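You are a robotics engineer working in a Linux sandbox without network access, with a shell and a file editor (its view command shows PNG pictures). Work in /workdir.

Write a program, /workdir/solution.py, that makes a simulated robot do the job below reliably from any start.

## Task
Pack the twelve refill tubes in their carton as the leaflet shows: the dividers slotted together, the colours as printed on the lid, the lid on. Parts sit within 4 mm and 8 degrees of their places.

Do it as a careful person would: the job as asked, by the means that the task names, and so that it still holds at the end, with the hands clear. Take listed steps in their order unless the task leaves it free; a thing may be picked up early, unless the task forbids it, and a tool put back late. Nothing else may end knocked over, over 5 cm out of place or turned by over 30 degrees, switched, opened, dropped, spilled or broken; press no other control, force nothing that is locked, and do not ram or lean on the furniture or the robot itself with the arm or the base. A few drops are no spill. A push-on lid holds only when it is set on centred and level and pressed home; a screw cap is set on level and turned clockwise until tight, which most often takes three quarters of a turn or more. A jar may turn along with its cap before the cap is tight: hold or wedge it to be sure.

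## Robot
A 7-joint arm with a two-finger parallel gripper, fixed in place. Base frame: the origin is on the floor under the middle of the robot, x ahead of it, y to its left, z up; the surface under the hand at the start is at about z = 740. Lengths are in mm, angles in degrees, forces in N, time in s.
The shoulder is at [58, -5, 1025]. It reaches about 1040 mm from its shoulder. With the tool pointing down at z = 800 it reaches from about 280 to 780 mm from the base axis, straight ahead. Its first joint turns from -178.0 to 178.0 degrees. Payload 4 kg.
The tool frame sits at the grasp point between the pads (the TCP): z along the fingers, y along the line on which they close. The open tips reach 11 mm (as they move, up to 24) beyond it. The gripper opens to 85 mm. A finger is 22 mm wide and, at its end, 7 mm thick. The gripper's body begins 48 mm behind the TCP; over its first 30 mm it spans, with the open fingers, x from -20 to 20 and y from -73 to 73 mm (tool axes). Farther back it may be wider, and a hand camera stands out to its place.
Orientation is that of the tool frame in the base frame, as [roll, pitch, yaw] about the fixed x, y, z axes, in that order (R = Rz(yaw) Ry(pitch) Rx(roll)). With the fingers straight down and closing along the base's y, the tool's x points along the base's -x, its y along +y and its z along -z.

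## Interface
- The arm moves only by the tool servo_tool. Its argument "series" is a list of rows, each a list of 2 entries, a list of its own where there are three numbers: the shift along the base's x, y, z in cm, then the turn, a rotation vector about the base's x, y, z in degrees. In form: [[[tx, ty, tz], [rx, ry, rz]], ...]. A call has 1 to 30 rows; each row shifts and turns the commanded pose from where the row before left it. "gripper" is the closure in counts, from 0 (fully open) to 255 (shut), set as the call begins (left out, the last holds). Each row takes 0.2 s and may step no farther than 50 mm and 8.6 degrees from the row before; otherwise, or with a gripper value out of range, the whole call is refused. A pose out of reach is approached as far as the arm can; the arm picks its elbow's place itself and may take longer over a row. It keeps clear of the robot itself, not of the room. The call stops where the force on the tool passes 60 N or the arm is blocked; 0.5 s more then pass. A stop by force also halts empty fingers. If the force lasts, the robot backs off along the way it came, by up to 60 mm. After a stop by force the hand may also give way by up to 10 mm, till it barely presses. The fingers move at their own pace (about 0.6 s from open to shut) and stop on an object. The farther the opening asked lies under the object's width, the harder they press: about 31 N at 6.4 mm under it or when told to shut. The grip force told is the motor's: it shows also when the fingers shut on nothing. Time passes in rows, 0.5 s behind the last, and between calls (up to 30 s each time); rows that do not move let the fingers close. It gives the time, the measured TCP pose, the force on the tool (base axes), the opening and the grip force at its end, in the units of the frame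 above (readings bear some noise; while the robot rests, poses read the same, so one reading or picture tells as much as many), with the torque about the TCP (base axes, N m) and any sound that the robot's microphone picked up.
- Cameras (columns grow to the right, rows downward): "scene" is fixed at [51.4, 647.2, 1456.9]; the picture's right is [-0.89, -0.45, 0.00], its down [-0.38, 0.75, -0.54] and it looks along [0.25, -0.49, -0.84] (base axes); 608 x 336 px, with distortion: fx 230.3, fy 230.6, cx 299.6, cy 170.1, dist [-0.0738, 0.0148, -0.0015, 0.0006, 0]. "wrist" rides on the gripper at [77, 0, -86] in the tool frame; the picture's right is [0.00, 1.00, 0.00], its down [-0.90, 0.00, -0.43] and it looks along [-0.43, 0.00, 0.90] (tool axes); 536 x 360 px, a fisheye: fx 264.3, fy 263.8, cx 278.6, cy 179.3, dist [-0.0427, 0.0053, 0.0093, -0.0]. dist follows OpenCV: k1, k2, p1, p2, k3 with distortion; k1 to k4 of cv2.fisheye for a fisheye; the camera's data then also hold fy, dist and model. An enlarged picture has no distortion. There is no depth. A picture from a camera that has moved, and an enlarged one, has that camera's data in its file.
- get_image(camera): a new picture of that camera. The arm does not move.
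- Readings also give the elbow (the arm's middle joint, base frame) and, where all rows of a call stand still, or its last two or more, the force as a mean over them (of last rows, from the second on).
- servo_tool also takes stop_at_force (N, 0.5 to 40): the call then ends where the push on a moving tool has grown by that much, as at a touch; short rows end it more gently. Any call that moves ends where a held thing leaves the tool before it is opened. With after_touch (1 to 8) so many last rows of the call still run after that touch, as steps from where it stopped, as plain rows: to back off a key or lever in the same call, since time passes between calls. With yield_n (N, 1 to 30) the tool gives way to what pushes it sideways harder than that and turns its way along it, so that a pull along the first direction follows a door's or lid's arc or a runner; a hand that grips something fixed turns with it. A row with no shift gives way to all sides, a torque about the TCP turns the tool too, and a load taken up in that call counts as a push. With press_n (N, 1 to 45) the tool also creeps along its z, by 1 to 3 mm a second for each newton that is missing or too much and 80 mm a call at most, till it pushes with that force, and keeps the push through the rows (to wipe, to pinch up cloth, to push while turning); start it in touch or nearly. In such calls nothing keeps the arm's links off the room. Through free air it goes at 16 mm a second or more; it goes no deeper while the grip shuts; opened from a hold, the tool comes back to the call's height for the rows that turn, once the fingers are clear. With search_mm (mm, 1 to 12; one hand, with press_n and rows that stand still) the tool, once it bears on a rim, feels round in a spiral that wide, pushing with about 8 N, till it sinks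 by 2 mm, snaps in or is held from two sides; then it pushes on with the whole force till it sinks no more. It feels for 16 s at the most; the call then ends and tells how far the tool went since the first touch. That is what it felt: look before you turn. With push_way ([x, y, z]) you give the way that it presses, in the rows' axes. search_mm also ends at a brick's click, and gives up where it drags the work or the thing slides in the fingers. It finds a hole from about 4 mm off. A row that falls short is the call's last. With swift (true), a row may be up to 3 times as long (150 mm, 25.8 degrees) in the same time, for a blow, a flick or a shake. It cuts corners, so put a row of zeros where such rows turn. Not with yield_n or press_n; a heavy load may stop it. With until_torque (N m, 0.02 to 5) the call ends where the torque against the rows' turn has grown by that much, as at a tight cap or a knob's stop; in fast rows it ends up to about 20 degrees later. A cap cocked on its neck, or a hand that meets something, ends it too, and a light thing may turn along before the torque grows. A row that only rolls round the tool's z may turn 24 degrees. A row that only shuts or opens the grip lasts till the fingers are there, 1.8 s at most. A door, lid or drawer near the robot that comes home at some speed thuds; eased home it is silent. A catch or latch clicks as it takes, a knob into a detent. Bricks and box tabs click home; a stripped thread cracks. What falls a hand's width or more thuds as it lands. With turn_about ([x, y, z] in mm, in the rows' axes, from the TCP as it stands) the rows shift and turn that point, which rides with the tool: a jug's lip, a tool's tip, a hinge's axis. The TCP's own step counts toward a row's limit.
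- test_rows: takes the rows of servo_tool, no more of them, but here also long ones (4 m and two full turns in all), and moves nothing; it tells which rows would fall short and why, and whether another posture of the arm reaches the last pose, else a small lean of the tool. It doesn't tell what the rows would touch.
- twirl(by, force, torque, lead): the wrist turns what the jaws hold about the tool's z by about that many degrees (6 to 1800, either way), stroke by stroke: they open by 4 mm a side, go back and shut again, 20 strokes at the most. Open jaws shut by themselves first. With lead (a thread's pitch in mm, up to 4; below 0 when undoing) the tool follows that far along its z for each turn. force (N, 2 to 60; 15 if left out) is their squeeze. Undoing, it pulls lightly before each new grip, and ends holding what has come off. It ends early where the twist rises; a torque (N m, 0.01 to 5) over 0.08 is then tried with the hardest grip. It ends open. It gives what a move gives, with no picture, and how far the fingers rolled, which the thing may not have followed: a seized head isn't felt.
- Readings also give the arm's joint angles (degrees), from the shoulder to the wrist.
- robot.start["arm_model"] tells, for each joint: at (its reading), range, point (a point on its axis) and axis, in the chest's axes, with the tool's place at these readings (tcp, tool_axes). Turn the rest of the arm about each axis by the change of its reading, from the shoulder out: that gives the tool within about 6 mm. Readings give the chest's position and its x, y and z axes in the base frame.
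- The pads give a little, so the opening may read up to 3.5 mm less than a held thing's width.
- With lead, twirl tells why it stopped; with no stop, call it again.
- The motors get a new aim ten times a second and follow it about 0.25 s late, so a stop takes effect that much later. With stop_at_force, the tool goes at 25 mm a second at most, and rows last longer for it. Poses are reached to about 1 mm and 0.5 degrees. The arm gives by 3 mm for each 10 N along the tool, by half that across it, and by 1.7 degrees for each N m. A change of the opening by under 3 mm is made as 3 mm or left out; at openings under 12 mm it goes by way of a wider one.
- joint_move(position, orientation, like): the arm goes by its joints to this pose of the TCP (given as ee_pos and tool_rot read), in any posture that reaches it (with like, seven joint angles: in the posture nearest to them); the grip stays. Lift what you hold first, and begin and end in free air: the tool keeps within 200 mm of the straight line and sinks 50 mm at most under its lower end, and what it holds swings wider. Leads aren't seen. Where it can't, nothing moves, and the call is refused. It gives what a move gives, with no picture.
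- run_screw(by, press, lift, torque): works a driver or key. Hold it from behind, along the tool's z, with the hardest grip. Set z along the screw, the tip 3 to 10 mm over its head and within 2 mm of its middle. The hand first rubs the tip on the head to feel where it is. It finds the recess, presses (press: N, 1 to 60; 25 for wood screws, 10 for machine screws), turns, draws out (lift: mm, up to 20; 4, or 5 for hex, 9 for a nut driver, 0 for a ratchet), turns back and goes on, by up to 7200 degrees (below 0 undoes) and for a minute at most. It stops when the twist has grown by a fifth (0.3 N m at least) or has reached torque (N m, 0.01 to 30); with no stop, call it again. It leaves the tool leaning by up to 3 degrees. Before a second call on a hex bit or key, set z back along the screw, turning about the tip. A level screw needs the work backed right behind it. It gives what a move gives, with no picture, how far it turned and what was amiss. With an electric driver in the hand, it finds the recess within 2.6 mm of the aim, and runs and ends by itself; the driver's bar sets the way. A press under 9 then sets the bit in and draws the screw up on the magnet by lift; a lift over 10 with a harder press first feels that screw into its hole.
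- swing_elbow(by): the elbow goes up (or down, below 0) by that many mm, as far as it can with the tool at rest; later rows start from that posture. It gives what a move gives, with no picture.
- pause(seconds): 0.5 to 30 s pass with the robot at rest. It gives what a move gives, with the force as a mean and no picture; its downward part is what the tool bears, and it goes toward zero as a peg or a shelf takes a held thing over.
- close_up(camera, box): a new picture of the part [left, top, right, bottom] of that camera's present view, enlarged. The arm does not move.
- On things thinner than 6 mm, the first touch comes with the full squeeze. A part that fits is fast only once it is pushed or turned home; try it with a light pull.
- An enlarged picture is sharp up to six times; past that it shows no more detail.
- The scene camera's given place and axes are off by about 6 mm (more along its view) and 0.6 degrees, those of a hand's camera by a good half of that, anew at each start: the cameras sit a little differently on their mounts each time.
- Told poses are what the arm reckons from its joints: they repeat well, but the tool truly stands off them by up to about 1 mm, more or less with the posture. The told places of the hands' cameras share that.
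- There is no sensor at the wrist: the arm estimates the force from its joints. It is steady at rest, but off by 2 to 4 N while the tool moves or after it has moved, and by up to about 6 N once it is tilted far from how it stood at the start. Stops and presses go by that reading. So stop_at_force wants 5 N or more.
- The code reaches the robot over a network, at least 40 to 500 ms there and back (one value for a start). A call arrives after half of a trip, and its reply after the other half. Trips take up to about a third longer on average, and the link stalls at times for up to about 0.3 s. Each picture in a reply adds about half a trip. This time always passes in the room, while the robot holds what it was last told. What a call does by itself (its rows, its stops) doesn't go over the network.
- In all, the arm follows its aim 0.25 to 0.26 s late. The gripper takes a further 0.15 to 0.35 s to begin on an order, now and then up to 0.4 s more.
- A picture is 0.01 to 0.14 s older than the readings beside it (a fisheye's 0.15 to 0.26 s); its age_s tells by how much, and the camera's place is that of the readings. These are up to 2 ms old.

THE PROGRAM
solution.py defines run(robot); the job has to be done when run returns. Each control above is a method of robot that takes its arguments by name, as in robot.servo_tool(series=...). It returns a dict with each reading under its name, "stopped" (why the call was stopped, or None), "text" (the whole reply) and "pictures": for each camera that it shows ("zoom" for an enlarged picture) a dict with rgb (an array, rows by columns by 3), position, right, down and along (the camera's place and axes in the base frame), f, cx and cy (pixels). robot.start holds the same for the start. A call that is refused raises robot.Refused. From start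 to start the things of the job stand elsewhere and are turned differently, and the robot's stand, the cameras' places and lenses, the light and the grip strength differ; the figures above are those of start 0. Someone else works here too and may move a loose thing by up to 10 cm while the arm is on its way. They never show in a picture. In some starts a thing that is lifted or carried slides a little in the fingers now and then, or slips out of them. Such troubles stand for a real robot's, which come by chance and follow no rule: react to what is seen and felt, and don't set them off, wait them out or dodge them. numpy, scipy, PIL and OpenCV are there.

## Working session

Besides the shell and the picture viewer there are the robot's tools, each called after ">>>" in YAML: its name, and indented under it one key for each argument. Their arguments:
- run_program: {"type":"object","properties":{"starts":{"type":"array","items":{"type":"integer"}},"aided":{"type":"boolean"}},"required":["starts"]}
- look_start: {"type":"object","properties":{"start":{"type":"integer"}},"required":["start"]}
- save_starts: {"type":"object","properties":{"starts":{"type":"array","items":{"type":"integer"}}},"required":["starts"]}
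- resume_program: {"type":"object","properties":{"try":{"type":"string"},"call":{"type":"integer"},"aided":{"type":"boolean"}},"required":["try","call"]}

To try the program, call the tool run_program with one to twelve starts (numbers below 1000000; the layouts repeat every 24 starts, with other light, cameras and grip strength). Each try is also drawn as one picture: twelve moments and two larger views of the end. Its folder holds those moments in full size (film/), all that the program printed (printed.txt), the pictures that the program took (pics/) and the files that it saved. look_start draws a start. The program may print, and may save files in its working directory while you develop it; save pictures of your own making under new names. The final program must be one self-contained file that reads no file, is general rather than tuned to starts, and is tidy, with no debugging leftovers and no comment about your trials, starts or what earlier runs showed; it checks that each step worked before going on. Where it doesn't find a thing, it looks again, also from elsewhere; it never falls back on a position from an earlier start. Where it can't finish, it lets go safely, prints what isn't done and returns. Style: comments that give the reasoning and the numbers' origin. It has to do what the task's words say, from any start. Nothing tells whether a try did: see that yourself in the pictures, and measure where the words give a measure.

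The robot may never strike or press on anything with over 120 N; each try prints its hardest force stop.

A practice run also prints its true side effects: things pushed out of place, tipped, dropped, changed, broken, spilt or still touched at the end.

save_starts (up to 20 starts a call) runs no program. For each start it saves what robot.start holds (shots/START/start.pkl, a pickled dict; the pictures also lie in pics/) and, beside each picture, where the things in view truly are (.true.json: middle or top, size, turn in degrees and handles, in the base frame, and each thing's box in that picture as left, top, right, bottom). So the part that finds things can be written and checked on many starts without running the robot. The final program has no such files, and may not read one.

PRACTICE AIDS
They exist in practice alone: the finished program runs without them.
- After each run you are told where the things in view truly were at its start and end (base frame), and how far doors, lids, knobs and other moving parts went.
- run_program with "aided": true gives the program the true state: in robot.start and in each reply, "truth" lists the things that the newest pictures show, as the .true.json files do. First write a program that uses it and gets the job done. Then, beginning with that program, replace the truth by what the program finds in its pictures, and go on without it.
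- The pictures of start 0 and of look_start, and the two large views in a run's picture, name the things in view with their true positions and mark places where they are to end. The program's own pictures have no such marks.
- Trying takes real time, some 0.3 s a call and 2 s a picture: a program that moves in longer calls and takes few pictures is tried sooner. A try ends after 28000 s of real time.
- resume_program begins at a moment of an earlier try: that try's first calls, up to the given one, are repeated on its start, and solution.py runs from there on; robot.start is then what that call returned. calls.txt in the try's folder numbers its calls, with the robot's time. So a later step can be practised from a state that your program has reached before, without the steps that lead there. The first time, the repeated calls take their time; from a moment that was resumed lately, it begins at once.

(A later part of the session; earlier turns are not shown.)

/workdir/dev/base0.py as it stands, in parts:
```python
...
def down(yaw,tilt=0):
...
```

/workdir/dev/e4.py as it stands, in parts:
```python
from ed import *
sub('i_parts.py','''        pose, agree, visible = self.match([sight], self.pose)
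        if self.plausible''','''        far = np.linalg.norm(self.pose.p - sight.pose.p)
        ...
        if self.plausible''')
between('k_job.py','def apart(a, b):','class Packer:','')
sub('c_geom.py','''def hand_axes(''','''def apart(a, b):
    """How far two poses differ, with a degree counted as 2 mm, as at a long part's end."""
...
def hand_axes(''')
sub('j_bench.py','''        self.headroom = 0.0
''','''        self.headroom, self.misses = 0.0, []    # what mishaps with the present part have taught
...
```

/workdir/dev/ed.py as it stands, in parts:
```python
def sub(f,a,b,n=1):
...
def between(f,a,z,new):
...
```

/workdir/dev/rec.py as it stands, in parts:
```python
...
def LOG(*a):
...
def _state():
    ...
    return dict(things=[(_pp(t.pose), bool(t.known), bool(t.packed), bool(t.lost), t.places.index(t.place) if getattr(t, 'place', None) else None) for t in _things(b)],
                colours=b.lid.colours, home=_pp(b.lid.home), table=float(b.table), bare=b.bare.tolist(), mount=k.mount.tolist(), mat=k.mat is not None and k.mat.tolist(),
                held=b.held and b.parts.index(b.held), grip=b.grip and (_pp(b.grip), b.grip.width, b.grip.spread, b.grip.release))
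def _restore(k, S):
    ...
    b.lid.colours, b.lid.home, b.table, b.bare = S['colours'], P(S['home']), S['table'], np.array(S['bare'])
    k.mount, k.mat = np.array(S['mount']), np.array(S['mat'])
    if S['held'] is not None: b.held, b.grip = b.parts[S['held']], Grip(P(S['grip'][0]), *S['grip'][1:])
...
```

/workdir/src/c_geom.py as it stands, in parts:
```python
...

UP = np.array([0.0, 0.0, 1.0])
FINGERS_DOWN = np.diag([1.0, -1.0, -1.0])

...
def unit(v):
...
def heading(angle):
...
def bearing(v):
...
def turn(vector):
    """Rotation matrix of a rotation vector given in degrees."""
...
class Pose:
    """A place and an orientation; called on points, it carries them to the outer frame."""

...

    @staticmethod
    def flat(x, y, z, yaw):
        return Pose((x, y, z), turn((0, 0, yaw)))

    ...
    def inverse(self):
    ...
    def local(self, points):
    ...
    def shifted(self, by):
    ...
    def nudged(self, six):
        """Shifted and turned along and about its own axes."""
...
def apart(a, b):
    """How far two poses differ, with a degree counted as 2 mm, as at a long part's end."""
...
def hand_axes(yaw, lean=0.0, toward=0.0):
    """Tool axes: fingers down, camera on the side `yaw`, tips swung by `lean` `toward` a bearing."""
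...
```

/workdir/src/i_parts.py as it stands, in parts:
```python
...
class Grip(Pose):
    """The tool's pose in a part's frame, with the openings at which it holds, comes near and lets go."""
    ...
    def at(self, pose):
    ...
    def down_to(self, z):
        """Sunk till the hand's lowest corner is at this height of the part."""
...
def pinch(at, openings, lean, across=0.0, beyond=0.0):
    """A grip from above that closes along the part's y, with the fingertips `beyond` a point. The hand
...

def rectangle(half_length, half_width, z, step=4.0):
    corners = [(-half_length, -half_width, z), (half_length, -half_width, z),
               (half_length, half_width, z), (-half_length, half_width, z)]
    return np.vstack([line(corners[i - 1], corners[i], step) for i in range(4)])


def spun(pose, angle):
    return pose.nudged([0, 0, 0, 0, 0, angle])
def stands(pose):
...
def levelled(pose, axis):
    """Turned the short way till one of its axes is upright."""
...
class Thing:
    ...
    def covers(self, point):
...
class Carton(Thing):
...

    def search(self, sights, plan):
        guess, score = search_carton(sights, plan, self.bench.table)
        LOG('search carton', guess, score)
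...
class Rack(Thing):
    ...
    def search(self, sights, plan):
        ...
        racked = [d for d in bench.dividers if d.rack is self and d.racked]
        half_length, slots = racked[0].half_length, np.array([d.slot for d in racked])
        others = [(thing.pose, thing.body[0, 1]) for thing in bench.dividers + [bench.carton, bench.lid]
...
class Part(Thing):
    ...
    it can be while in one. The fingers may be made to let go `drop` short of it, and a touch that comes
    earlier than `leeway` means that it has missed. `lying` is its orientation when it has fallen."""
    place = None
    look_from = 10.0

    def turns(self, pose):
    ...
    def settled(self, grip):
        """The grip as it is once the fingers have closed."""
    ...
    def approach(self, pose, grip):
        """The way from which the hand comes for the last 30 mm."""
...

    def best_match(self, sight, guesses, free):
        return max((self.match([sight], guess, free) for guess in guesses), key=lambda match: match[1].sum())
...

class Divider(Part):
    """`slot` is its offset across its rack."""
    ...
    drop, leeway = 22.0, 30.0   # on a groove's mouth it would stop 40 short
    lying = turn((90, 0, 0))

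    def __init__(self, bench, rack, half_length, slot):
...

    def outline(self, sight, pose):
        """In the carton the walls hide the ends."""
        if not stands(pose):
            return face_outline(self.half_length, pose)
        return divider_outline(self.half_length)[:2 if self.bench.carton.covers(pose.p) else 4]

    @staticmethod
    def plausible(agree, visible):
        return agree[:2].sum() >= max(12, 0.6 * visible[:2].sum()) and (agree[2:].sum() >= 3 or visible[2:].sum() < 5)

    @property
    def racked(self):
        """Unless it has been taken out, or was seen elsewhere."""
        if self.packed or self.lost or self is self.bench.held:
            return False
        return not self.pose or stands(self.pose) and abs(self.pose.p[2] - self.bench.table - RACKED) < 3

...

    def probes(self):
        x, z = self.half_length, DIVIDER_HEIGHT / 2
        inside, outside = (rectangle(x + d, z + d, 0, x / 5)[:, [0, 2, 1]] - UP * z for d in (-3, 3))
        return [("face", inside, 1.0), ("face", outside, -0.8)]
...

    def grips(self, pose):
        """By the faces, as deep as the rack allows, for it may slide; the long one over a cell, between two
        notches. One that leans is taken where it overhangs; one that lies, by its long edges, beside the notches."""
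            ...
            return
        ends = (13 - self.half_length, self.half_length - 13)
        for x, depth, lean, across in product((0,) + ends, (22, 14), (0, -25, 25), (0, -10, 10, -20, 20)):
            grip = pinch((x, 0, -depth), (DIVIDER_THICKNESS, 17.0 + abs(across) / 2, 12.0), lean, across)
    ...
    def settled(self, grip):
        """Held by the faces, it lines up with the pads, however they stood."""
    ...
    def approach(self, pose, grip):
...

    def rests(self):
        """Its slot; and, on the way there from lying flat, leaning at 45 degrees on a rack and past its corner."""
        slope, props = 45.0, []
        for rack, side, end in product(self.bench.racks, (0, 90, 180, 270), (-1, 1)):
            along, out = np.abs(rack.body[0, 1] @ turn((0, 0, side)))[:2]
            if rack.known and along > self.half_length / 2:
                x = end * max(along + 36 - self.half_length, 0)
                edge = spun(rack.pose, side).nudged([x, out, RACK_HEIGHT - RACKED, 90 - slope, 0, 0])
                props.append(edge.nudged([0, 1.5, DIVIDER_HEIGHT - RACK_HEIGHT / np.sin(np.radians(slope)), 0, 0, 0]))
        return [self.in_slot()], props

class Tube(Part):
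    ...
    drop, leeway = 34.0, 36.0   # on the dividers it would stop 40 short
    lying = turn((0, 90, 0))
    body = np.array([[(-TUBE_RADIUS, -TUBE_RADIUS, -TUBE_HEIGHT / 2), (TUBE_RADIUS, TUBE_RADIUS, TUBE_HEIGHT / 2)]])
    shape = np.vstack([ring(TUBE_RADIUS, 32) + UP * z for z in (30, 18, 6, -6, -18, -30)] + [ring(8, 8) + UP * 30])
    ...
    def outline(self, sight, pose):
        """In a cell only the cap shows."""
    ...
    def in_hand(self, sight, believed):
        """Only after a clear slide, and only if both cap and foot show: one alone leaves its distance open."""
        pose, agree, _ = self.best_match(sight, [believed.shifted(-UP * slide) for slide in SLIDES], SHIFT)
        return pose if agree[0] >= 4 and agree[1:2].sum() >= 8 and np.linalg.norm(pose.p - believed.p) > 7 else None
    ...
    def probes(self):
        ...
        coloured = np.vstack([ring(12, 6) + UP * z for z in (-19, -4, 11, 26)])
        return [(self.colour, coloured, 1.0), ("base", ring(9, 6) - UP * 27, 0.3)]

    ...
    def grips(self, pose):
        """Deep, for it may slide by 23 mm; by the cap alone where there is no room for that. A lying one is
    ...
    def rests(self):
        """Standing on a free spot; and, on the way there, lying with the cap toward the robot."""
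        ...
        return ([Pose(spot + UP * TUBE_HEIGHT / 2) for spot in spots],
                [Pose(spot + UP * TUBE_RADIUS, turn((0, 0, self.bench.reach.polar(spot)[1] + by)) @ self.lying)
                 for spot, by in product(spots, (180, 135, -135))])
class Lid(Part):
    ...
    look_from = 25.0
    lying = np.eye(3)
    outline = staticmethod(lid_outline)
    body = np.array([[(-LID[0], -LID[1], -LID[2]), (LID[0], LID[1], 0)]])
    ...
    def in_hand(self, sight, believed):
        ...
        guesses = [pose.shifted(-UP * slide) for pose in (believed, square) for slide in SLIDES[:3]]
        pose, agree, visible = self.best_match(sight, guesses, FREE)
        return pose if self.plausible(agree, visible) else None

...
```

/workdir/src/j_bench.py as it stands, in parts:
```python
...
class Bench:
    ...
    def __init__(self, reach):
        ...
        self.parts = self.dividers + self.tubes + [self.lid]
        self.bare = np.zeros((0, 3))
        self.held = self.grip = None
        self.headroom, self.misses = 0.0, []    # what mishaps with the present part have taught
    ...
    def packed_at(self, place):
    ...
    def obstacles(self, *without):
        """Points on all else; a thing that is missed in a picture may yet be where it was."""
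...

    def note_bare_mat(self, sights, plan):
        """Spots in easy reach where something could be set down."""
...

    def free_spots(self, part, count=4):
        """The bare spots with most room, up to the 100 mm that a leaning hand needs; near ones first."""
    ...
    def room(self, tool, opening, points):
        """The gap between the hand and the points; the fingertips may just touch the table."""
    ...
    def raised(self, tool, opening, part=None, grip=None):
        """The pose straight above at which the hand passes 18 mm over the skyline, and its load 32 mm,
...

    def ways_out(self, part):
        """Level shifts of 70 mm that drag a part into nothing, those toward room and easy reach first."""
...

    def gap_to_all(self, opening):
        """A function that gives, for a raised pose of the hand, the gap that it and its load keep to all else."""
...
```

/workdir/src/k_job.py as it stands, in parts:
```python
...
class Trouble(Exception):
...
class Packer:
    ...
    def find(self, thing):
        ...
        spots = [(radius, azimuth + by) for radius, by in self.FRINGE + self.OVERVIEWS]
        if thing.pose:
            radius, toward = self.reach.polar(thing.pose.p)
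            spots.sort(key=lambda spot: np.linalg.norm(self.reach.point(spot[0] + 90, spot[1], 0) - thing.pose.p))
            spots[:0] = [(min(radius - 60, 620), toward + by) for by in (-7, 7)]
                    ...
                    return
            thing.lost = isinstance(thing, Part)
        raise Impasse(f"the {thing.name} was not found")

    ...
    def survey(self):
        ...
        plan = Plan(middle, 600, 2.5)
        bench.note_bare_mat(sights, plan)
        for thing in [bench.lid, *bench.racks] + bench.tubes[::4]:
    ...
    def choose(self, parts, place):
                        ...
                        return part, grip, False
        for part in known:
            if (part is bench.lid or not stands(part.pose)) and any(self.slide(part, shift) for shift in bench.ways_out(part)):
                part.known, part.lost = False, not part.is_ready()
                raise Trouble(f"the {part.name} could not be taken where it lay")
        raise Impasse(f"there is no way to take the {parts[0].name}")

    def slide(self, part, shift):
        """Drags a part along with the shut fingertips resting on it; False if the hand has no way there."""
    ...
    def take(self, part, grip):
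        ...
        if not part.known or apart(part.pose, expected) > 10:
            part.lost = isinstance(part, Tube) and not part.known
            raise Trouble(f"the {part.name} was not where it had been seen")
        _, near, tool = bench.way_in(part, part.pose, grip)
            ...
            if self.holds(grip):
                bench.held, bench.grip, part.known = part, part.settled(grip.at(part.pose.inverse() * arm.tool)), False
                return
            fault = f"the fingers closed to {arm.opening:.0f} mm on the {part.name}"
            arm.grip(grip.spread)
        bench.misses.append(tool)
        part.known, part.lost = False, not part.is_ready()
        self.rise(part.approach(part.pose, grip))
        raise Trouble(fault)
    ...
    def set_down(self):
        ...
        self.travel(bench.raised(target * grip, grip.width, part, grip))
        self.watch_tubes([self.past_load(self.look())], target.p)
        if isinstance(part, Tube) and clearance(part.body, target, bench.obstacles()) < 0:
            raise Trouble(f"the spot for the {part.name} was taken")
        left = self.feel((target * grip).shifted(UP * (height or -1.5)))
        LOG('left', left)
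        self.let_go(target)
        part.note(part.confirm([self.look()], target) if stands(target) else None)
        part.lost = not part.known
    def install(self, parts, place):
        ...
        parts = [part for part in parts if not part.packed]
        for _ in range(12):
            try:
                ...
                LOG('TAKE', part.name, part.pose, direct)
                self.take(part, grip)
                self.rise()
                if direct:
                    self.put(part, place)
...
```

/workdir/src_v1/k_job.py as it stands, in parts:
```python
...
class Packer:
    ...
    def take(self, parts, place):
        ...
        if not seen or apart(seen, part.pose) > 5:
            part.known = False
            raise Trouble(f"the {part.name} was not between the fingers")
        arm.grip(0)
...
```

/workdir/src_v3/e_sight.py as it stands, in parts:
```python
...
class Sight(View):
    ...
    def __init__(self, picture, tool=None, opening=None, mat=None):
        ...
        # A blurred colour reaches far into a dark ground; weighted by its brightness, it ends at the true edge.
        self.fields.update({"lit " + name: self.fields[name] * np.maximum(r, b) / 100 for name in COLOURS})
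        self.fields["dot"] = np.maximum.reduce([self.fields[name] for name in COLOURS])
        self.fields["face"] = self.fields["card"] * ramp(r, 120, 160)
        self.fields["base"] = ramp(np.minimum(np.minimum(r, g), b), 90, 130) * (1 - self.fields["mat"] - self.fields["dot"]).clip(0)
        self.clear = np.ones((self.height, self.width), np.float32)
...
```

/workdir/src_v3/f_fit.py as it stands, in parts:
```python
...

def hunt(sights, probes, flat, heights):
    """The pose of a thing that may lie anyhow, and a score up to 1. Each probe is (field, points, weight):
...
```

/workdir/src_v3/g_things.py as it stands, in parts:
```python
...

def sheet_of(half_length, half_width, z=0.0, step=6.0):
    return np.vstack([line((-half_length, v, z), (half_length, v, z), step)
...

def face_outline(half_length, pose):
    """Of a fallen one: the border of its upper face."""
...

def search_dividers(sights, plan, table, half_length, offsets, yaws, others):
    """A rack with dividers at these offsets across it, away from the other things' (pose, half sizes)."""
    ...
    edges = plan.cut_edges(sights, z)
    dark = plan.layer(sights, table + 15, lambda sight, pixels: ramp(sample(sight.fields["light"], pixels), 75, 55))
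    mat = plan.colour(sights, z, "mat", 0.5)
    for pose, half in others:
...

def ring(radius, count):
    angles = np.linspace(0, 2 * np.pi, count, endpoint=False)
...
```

View /workdir/tmp/a.png

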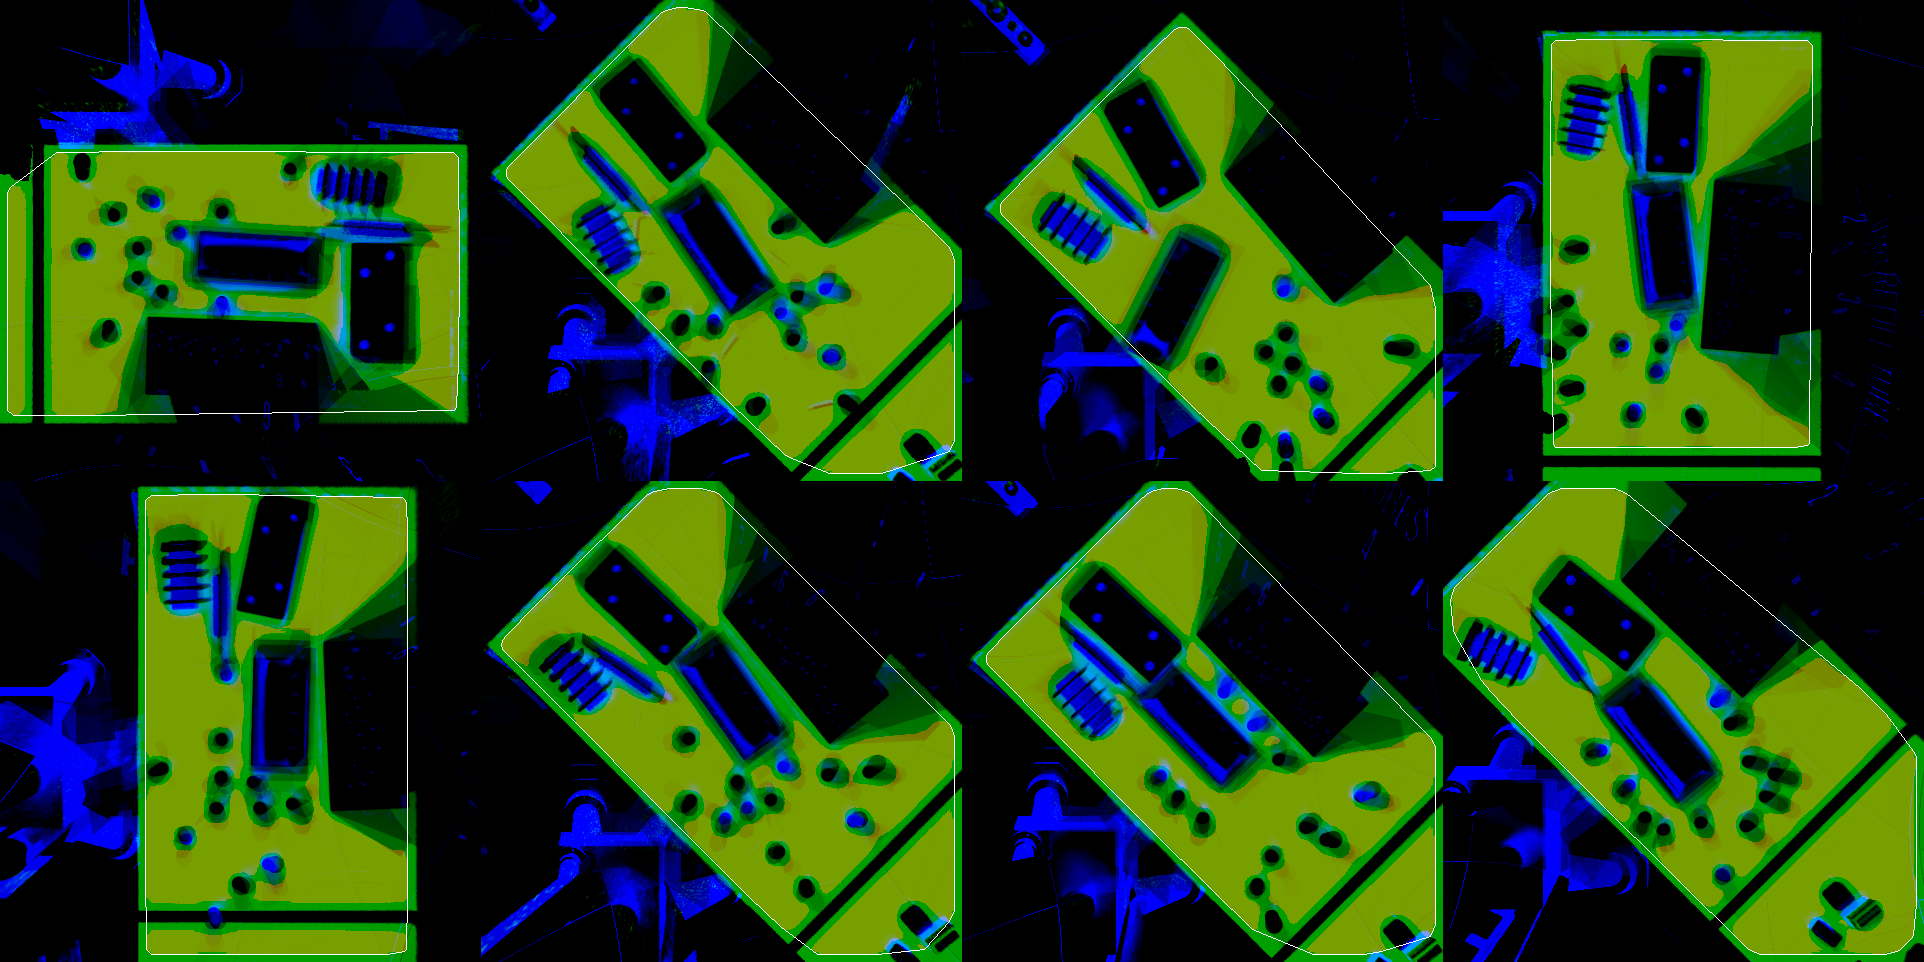

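```bash
cd /workdir/dev; cat > e5.py <<'EOF'
from ed import *
# ---- fields
sub('e_sight.py','''self.fields[name] * np.maximum(r, b) / 100 for name in COLOURS})''','''self.fields[name] * np.maximum(r, b) / 100 for name in COLOURS + ("card",)})
        self.fields["dark"] = ramp(r, 75, 55)''')
sub('e_sight.py','''        self.fields["face"] = self.fields["card"] * ramp(r, 120, 160)
''','')
sub('g_things.py','''    dark = plan.layer(sights, table + 15, lambda sight, pixels: ramp(sample(sight.fields["light"], pixels), 75, 55))
''','''    dark = plan.colour(sights, table + 15, "dark")
''')
sub('c_geom.py','''UP = np.array([0.0, 0.0, 1.0])
''','''ALONG, ACROSS, UP = np.eye(3)
''')
# ---- hunt
s=open('/workdir/src/f_fit.py').read()
s=s[:s.index('def hunt(')]+'''def hunt(sights, part, table):
    """The likeliest poses of a part that may lie anyhow, best first, and the best one's score, 1 at most.
    Each of the part's probes is (field, points, weight): points that should show that field, or not, if
    the weight is below 0. Trial poses are strewn on the first field and bred."""
    random = np.random.default_rng(0)
    middle, half = part.body[0].mean(0), np.ptp(part.body[0], axis=0) / 2

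    def score(centres, axes):
        total = np.zeros(len(centres))
        for sight in sights:
            for field, points, weight in part.probes(middle + ((sight.pose.p - centres)[:, None] @ axes)):
                pixels = sight.project(centres[:, None] + (points - middle) @ axes.transpose(0, 2, 1))
                total += weight * ((2 * sample(sight.fields[field], pixels) - 1) * sample(sight.clear, pixels)).mean(1)
        sunk = table - 2 - centres[:, 2] + np.abs(axes[:, 2]) @ half
        return total / len(sights) - np.maximum(sunk, 0) / 40

    def jolted(axes, by):
        return Rotation.from_rotvec(np.radians(by)).as_matrix() @ axes

    seeds, count = [], 8000
    for sight in sights:
        pixels = np.argwhere(sight.fields[part.probes(middle)[0][0]] * sight.clear > 0.6)[:, ::-1]
        pixels = pixels[np.linalg.norm((sight.on_level(pixels, table + 25) - part.pose.p)[:, :2], axis=1) < part.strays_by]
        if len(pixels):
            axes = jolted(random.choice(part.postures, count), random.uniform(0, 360, (count, 1)) * UP)
            axes = jolted(axes, random.normal(0, 20, (count, 3)) * random.integers(0, 2, (count, 1)))
            heights = table + np.abs(axes[:, 2]) @ half + random.uniform(-35, CARTON[2], count).clip(0)
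            seeds.append((sight.on_level(random.choice(pixels, count), heights), axes))
    if not seeds:
        return [], 0.0
    centres, axes = map(np.vstack, zip(*seeds))
    # Each of the best climbs on its own, so that a good start is not crowded out by a lucky one.
    best = np.argsort(-score(centres, axes))[:120]
    centres, axes = centres[best], axes[best]
    for size in np.geomspace(6, 0.4, 28):
        jolts = random.normal(0, size, (len(centres), 24, 6)) * (np.arange(24) > 0)[:, None]
        centres = (centres[:, None] + jolts[..., :3]).reshape(-1, 3)
        axes = jolted(np.repeat(axes, 24, 0), 1.5 * jolts[..., 3:].reshape(-1, 3))
        scores = score(centres, axes).reshape(-1, 24)
        keep = np.argsort(-scores.max(1))[:max(8, int(0.9 * len(scores)))]
        best = 24 * keep + scores.argmax(1)[keep]
        centres, axes = centres[best], axes[best]
    return [Pose(centre - R @ middle, R) for centre, R in zip(centres, axes)], float(scores.max())

'''
open('/workdir/src/f_fit.py','w').write(s)
between('g_things.py','def face_outline(','def search_dividers(','''def borders(half_length, step):
    """A divider's four edges in its middle plane, as (points, along, out)."""
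    x, z = half_length, -DIVIDER_HEIGHT
    return ([(line((4 - x, 0, at), (x - 4, 0, at), step), ALONG, s * UP) for at, s in ((0, 1), (z, -1))]
            + [(line((s * x, 0, -4), (s * x, 0, z + 4), 0.75 * step), UP, s * ALONG) for s in (-1, 1)])


def plate_outline(half_length, sight, pose):
    """Of a fallen one: its silhouette, which is the far face's border where a cut edge shows, else the near one's."""
    eye, edges = pose.local(sight.pose.p), []
    for points, along, out in borders(half_length, 4):
        face = -ACROSS * np.sign(eye[1] * (eye - points[0]) @ out)
        edges.append(Edges("lit card", points + face * DIVIDER_THICKNESS / 2, along, out + face))
    return edges


''')
sub('g_things.py','''def ring(radius''','''def search_rack(sights, plan, table, half):
    """An empty rack: a dark block with the mat round it."""
    dark = plan.colour(sights, table + RACK_HEIGHT - 4, "dark", 0.5)
    inside, around = rectangle(*half - 3, 0), rectangle(*half + 6, 0)
    return plan.best(lambda yaw: plan.mean_under(dark, inside, yaw) - plan.mean_under(dark, around, yaw),
                     np.arange(0, 180, 2.0), table + RACKED)


def ring(radius''')
between('i_parts.py','def rectangle(','def spun(','')
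sub('g_things.py','''def sheet_of(''','''def rectangle(half_length, half_width, z, step=4.0):
    corners = [(-half_length, -half_width, z), (half_length, -half_width, z),
               (half_length, half_width, z), (-half_length, half_width, z)]
    return np.vstack([line(corners[i - 1], corners[i], step) for i in range(4)])


def sheet_of(''')
# ---- rack
between('i_parts.py','''    def search(self, sights, plan):
        """Looks for all the dividers''','''        half_length, slots = racked''','''    def dividers(self):
        return [divider for divider in self.bench.dividers if divider.rack is self and divider.racked]

    def refresh(self, sights):
        """Brings it up to date, if the sights show it; it is light, and a mishap may have shifted it."""
        if self.pose and any(sight.sees(self.pose(self.shape)).mean() > 0.6 for sight in sights):
            racked = self.dividers()
            for divider in racked:
                divider.note(divider.confirm(sights, divider.pose))
            if not racked:
                pose, score = search_rack(sights, Plan(self.pose.p, 200), self.bench.table, self.body[0, 1, :2])
                LOG('search rack', pose, score)
                self.note(pose if score > 0.6 else self.pose)
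            elif not all(divider.known for divider in racked):
                self.search(sights, Plan(self.pose.p, 250))

    def search(self, sights, plan):
        """Looks for all the dividers that are left in it at once, which tells them from any other line."""
        bench, racked = self.bench, self.dividers()
''')
# ---- part
sub('i_parts.py','''earlier than `leeway` means that it has missed. `lying` is its orientation when it has fallen."""
    place = None
    look_from = 10.0
''','''earlier than `leeway` means that it has missed. When it falls it ends near one of its `postures`, and
    no farther off than `strays_by`."""
    place = None
    look_from, strays_by = 10.0, 250.0
''')
between('i_parts.py','    def best_match(self','class Divider(Part)','''    def best_match(self, sights, guesses, free=None):
        return max((self.match(sights, guess, free) for guess in guesses), key=lambda match: match[1].sum())

    def bared(self, sight):
        """A copy of the sight without the things that look like it."""
        return sight.without([thing.corners() for thing in self.lookalikes() if thing is not self and (thing.known or thing.packed)])

    def search_fallen(self, sights, look_round):
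        """Looks for it in the carton's free places, then in any pose, and once more from close by."""
        bench = self.bench
        for place in self.places:
            if not self.known and not bench.packed_at(place):
                self.note(self.confirm(sights, bench.carton.pose * place))
        if self.known:
            return
        for close in (False, True):
            for rack in bench.racks:
                rack.refresh(sights)
            sights = [self.bared(sight) for sight in sights]
            guesses, score = hunt(sights, self, bench.table)
            LOG('hunt', self.name, *guesses[:1], score)
            if score < 0.3:
                return
            if not close:
                sights = look_round(guesses[0](self.body[0].mean(0)))
        pose, agree, visible = self.best_match(sights, guesses, FREE)
        self.note(self.at_rest(sights, pose) if self.plausible(agree, visible) else None)


''')
sub('i_parts.py','self.best_match(sight, [believed','self.best_match([sight], [believed')
sub('i_parts.py','self.best_match(sight, guesses, FREE)\n        return pose if','self.best_match([sight], guesses, FREE)\n        return pose if')
# ---- divider
sub('i_parts.py','''    lying = turn((90, 0, 0))
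''','''    postures = [turn((tilt, 0, 0)) for tilt in (90, 45, 0)]
''')
between('i_parts.py','''    def outline(self, sight, pose):
        """In the carton the walls''','''    @staticmethod
    def plausible(agree, visible):
        return agree[:2]''','''    def outline(self, sight, pose):
        """In the carton the walls hide the ends."""
        if pose.tilt > 0.1:
            return plate_outline(self.half_length, sight, pose)
        return divider_outline(self.half_length)[:2 if self.bench.carton.covers(pose.p) else 4]

    def confirm(self, sights, guess, free=None):
        """An end that is not found may lie beyond the search, and the other be a false one; so it is tried shifted."""
        match = self.match(sights, guess, free)
        if self.plausible(*match[1:]) and (match[1][2:] < 0.5 * match[2][2:]).any():
            match = self.best_match(sights, [match[0].nudged([x, 0, 0, 0, 0, 0]) for x in (0, -6, 6, -12, 12)], free)
        return match[0] if self.plausible(*match[1:]) else None

''')
between('i_parts.py','''        return not self.pose or stands(self.pose) and abs''','''    def grips(self, pose):
        """By the faces''','''        return not self.pose or self.is_ready() and abs(self.pose.p[2] - self.bench.table - RACKED) < 3

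    def note(self, pose):
        """One in its rack tells where that is, unless it has fallen in, maybe into another slot."""
        fell = self.lost
        super().note(pose)
        if pose and self.racked:
            if self.rack.pose and self.pose.R[:, 0] @ self.rack.pose.R[:, 0] < 0:
                self.pose = spun(self.pose, 180)
            if fell:
                self.slot = RACK_PITCH * round(self.rack.pose.local(self.pose.p)[1] / RACK_PITCH)
            else:
                self.rack.note(self.pose.nudged([0, -self.slot, 0, 0, 0, 0]))

    def in_slot(self):
        return self.rack.pose.nudged([0, self.slot, 0, 0, 0, 0])

    def is_ready(self):
        return self.pose.tilt < 0.1

    def search(self, sights, plan):
        if self.racked:
            self.rack.search(sights, plan)
        else:
            self.note(self.confirm(sights, self.in_slot() if self.lost else self.pose))

    def lookalikes(self):
        """Tubes too, as they may stand in front of it; packed dividers show only thin edges."""
        return [part for part in self.bench.parts if not part.packed] + [self.bench.leaflet]

    def bared(self, sight):
        """In front of the carton it shows only by being brighter than the walls."""
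        sight, free = super().bared(sight), sight.without([self.bench.carton.corners()]).clear
        sight.fields = dict(sight.fields, plate=sight.fields["card"] * np.maximum(free, ramp(sight.fields["light"], 120, 160)))
        return sight

    def probes(self, eyes):
        """Card inside its border, and none 3.5 mm beside that as each eye sees it, even edge on."""
        inside, outside = [], []
        for points, along, out in borders(self.half_length, self.half_length / 4):
            beside = unit(np.cross(along, eyes - points))
            inside.append(points - 3 * out)
            outside.append(points + 3.5 * beside * np.sign(beside @ out)[..., None])
        return [("plate", np.vstack(inside), 0.55), ("plate", np.concatenate(outside, -2), -0.45)]

    def at_rest(self, sights, pose):
        """Upright if it nearly is, for it does not turn over and stand. Else turned so that the notches are
        where they show, and flat if it nearly is."""
        ways, bench = (pose, pose.nudged([0, 0, -DIVIDER_HEIGHT, 0, 180, 0])), self.bench
        if min(way.tilt for way in ways) < 7:
            pose = min(ways, key=lambda way: way.tilt)
            feet = [FLOOR] if bench.carton.covers(pose.p) else [0, RACKED - DIVIDER_HEIGHT]
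            top = min(bench.table + DIVIDER_HEIGHT + np.array(feet), key=lambda z: abs(z - pose.p[2]))
            return Pose.flat(*pose.p[:2], top, pose.yaw) if abs(top - pose.p[2]) < 4 else pose
        pose = min(ways, key=lambda way: sum(sample(s.fields["lit card"], s.project(way(self.notches))).sum()
                                             for s in sights if s.sees(np.vstack([w(self.notches) for w in ways])).mean() > 0.7))
        return levelled(pose, 1) if abs(pose.R[2, 1]) > np.cos(np.radians(4)) else pose

''')
between('i_parts.py','''        """By the faces, as deep''','''        ends = (13''','''        """By the faces, as deep as the rack allows, for it may slide, or less deep where another lies against
        it; the long one over a cell, between two notches. One that leans is taken where it stands out; one that
        lies, by its long edges, beside the notches."""
        if pose.tilt < 0.1:
            for x, lean, across in product(self.holds, range(-40, 41, 8), range(-9, 10, 3)):
                grip = pinch((x, 0, 0), self.FACES, lean, across)
                for shy in (0, 6, 13, 20) if abs(lean) <= 16 and not across else (0,):
                    cost = 0.2 * abs(lean) + 4 * abs(across) + 0.15 * abs(x) + 1.5 * shy
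                    yield cost, grip.down_to(RACK_HEIGHT - RACKED + 0.5 + shy)
            return
''')
sub('i_parts.py','product((0,) + ends, (22, 14), (0, -25, 25)','product((0,) + ends, (22, 14, 8), (0, -25, 25)')
between('i_parts.py','''    def rests(self):
        """Its slot; and''','''        for rack, side, end''','''    def rests(self):
        """Standing on its edge where there is room, else in its slot; and, on the way there from lying flat,
        leaning at 45 degrees on a rack and past its corner."""
        bench, slope, props = self.bench, 45.0, []
        points = bench.obstacles(self)
        stood = (Pose.flat(*spot[:2], bench.table + DIVIDER_HEIGHT, yaw)
                 for spot, yaw in product(bench.free_spots(self, 10), range(0, 180, 30)))
        stood = [pose for pose in stood if clearance(self.body, pose, points) > 20 and min(map(bench.inset, self.corners(pose))) > 0]
''')
sub('i_parts.py','product(self.bench.racks, (0, 90','product(bench.racks, (0, 90')
sub('i_parts.py','return [self.in_slot()], props','return stood[:15] or [self.in_slot()], props')
# ---- tube, lid
sub('i_parts.py','''    lying = turn((0, 90, 0))
''','''    postures, strays_by = [turn((0, 90, 0))], np.inf
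''')
sub('i_parts.py','@ self.lying)','@ self.postures[0])')
sub('i_parts.py','''    def probes(self):
        """The pale base''','''    def probes(self, eyes):
        """The pale base''')
sub('i_parts.py','[(self.colour, coloured, 1.0), ("base", ring(9, 6) - UP * 27, 0.3)]','[(self.colour, coloured, 0.77), ("base", ring(9, 6) - UP * 27, 0.23)]')
sub('i_parts.py','''    lying = np.eye(3)
''','''    postures = [np.eye(3)]
''')
sub('i_parts.py','''    def probes(self):
        return [("dot", np.vstack([dot + ring(8, 3) for dot in lid_dots()]), 1.0),
                ("white", np.vstack([dot + ring(21, 8)[1::4] for dot in lid_dots()]), 0.5)]''','''    def probes(self, eyes):
        return [("dot", np.vstack([dot + ring(8, 3) for dot in lid_dots()]), 0.67),
                ("white", np.vstack([dot + ring(21, 8)[1::4] for dot in lid_dots()]), 0.33)]''')
# ---- bench
sub('j_bench.py','''        self.bare = np.zeros((0, 3))
''','''        self.bare = self.brink = None
''')
between('j_bench.py','    def note_bare_mat(','    def free_spots(','''    def note_mat(self, sights, plan):
        """Its outline, drawn in by 20 mm, and the bare spots in easy reach where something could be set down."""
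        mat = plan.mean_under(plan.colour(sights, self.table, "mat"), sheet_of(30, 30), 0) > 0.8
        self.brink = cv2.convexHull(plan.xy[mat].astype(np.float32))
        spots = plan.xy[::8, ::8][mat[::8, ::8]]
        self.bare = np.array([(*xy, self.table) for xy in spots if 400 < self.reach.polar(xy)[0] < 600]).reshape(-1, 3)

    def inset(self, point):
        """How far a point is inside that outline."""
        return cv2.pointPolygonTest(self.brink, (float(point[0]), float(point[1])), True)

''')
sub('k_job.py','bench.note_bare_mat(','bench.note_mat(')
between('j_bench.py','    def ways_out(','    def gap_to_all(','''    def gap_after(self, part, shift, points):
        """The room round a part after a shift; None if it would run into something or come near the table's edge."""
        gaps = [clearance(part.body, part.pose.shifted(share * shift), points) for share in np.linspace(0, 1, 8)]
        centre = part.corners().mean(0)
        if min(gaps) > min(gaps[0], 5) - 2 and self.inset(centre + shift) > min(self.inset(centre), 25) - 1:
            return gaps[-1]
        return None

    def ways_out(self, part):
        """Level shifts to drag a part by, those toward room and easy reach first. A rack that it touches may
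        come along, and has to stay within 50 mm."""
        points, options = self.obstacles(part), []
        on_rack = any(clearance(rack.body, rack.pose, part.pose(part.shape)) < 4 for rack in self.racks if rack.pose)
        for shift in ((30 if on_rack else 70) * heading(angle) for angle in range(0, 360, 20)):
            gap = self.gap_after(part, shift, points)
            if gap is not None:
                options.append((abs(self.reach.polar(part.top() + shift)[0] - 550) / (3 if on_rack else 1) - min(gap, 40), shift))
        return [shift for _, shift in sorted(options, key=lambda option: option[0])]

    def best_shove(self, part):
        """Where the shut fingertips begin and end a push on a fallen divider's end; None if there is no room.
        Best is a push after which it can be gripped, as by a finger's width past its neighbours; then one that
        takes it right off what it lies on."""
        points, own, boxes = self.obstacles(part), part.pose(part.shape), hand_boxes(0)
        azimuth, best = self.reach.polar(part.pose.p)[1], (np.inf, None)
        for side, length in product((-1, 1), (15, 27, 110)):
            way, end = unit(side * part.pose.R[:, 0] * (1, 1, 0)), part.pose((-side * part.half_length, 0, -DIVIDER_HEIGHT / 2))
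            if self.gap_after(part, way * length, points) is None:
                continue
            after = part.pose.shifted(way * length)
            worth = 15 if length > 100 else 0 if any(self.plan(part, after, *rest) for rest in self.rests(part)) else 60 - length
            for aside, low, flip, lean in product((0, -8, 8, -16, 16), (12, 6, 1), (0, 180), (0, 20, 40)):
                axes = hand_axes(bearing(way) + flip, lean, azimuth)
                tips = end + aside * np.cross(UP, way)
                tool = Grip(Pose(tips - axes[:, 2] * tip_reach(0), axes), 0, 0, 0).down_to(end[2] - low)
                cost = worth + 0.3 * (abs(aside) + lean - low) + self.strain(tool, tool.shifted(way * length), self.raised(tool, 0))
                if cost < best[0] and clearance(boxes, tool, own) < -1:
                    back = next(by for by in range(100) if clearance(boxes, tool.shifted(-way * by), own) > 0)
                    path = [tool.shifted(way * (by - back)) for by in np.linspace(-6, length, 8)]
                    if min(self.room(pose, 0, points) for pose in path) > 1:
                        best = (cost, (path[0], path[-1]))
        LOG('shove', part.pose, best[0], *(best[1] or ()))
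        return best[1]

''')
# ---- job
sub('k_job.py','''        for part in known:
            if (part is bench.lid or not stands(part.pose)) and any(self.slide(part, shift) for shift in bench.ways_out(part)):
                part.known, part.lost = False, not part.is_ready()
                raise''','''        for part in known:
            if self.dislodge(part):
                part.known, part.lost = False, part is not bench.lid
                raise''')
sub('k_job.py','''    def slide(self, part, shift):''','''    def dislodge(self, part):
        """Moves a part that cannot be taken; False if that cannot be done either. A drag would take along
        whatever a divider lies on, so that one is pushed from the side."""
        bench = self.bench
        if isinstance(part, Tube) and part.is_ready() or isinstance(part, Divider) and part.racked:
            return False
        if not isinstance(part, Divider) or lowest(part.body, part.pose) < bench.table + 2.5:
            if any(self.slide(part, shift) for shift in bench.ways_out(part)):
                return True
        path = isinstance(part, Divider) and bench.best_shove(part)
        if path:
            self.arm.grip(0)
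            self.travel(bench.raised(path[0], 0))
            self.feel(*path)
            self.rise(unit(4 * UP + unit(path[0].p - path[1].p)))
        return bool(path)

    def slide(self, part, shift):''')
sub('k_job.py','''            part.lost = isinstance(part, Tube) and not part.known
''','''            part.lost = not (part.known or part is bench.lid or isinstance(part, Divider) and part.racked)
''')
sub('k_job.py','''                bench.held, bench.grip, part.known = part, part.settled(grip.at(part.pose.inverse() * arm.tool)), False
                return
''','''                bench.held, bench.grip, part.known = part, part.settled(grip.at(part.pose.inverse() * arm.tool)), False
                for other in bench.parts:
                    if other.known and not other.is_ready() and clearance(part.body, part.pose, other.pose(other.shape)) < 10:
                        other.known = False     # it may have leaned on this one
                self.rise(part.approach(part.pose, grip))
                return
''')
sub('k_job.py','''        part.known, part.lost = False, not part.is_ready()
        self.rise(part.approach(part.pose, grip))''','''        part.known = False
        self.rise(part.approach(part.pose, grip))''')
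sub('k_job.py','''                self.take(part, grip)
                self.rise()
''','''                self.take(part, grip)
''')
sub('k_job.py','''        if thing.pose:
            radius, toward''','''        if thing.pose:
            thing.lost = thing.lost or isinstance(thing, Part) and not thing.is_ready()
            radius, toward''')
sub('k_job.py','''            thing.lost = isinstance(thing, Part)
''','''            thing.lost = isinstance(thing, Part) and thing.pose is not None
''')
sub('k_job.py','''        self.watch_tubes([self.past_load(self.look())], target.p)
        if isinstance(part, Tube) and clearance(part.body, target, bench.obstacles()) < 0:
            raise Trouble(f"the spot for the {part.name} was taken")
''','''        sights = [self.past_load(self.look())]
        self.watch_tubes(sights, target.p)
        rack = next((rack for rack in bench.racks if rack.pose and clearance(rack.body, rack.pose, target(part.shape)) < 4), None)
        if rack:
            seat = rack.pose.inverse() * target
            rack.refresh(sights)
            if apart(rack.pose * seat, target) > 25:
                raise Trouble("the rack was not where it had been seen")
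            target = rack.pose * seat
        if part is not bench.lid and clearance(part.body, target, bench.obstacles(rack)) < 0:
            raise Trouble(f"the spot for the {part.name} was taken")
''')
sub('k_job.py','''        part.note(part.confirm([self.look()], target) if stands(target) else None)''','''        part.note(part.confirm([self.look()], target) if part.is_ready() else None)''')
sub('k_job.py','for _ in range(12):','for _ in range(20):')
EOF
python3 e5.py; sed -i "s/bare=b.bare.tolist(),/bare=b.bare is not None and b.bare.tolist(), brink=b.brink is not None and b.brink.tolist(), slots=[d.slot for d in b.dividers],/; s/^    k.mount, k.mat = np.array/    b.brink = np.array(S.get('brink') or [[[-2e3,-2e3]],[[2e3,-2e3]],[[2e3,2e3]],[[-2e3,2e3]]], np.float32)\n    for d, slot in zip(b.dividers, S.get('slots', [])): d.slot = slot\n&/" rec.py; sh build.sh; grep -n '"face"' ../src/*.py
```

```text
built
```

```bash
cd /workdir; wc -l src/*.py; ls dev | head -80; ls runs | tail -15
```

```text
    17 src/a_head.py
    23 src/b_const.py
    93 src/c_geom.py
    41 src/c_hand.py
    66 src/d_view.py
    62 src/e_sight.py
   183 src/f_fit.py
   177 src/g_things.py
   128 src/h_arm.py
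   586 src/i_parts.py
   268 src/j_bench.py
   466 src/k_job.py
  2110 total
base0.py
base1.py
base2.py
build.sh
calib0.py
cam0.py
e1.py
e2.py
e3.py
e4.py
e5.py
ed.py
env.py
final.py
load.py
meas.py
meas2.py
meas3.py
mont.py
orth.py
rec.py
resume.py
sheet.py
show.py
show2.py
slide.py
slips.py
survey_run.py
t1.py
t10.py
t11.py
t12.py
t13.py
t2.py
t20.py
t21.py
t22.py
t3.py
t4.py
t40.py
t41.py
t42.py
t5.py
t6.py
t7.py
t8.py
t9.py
tr.py
034_start16
034_start18
034_start21
034_start8
034_start9
035_start8
036_start8
037_start24
037_start26
037_start27
037_start29
037_start31
037_start34
037_start38
037_start47
```

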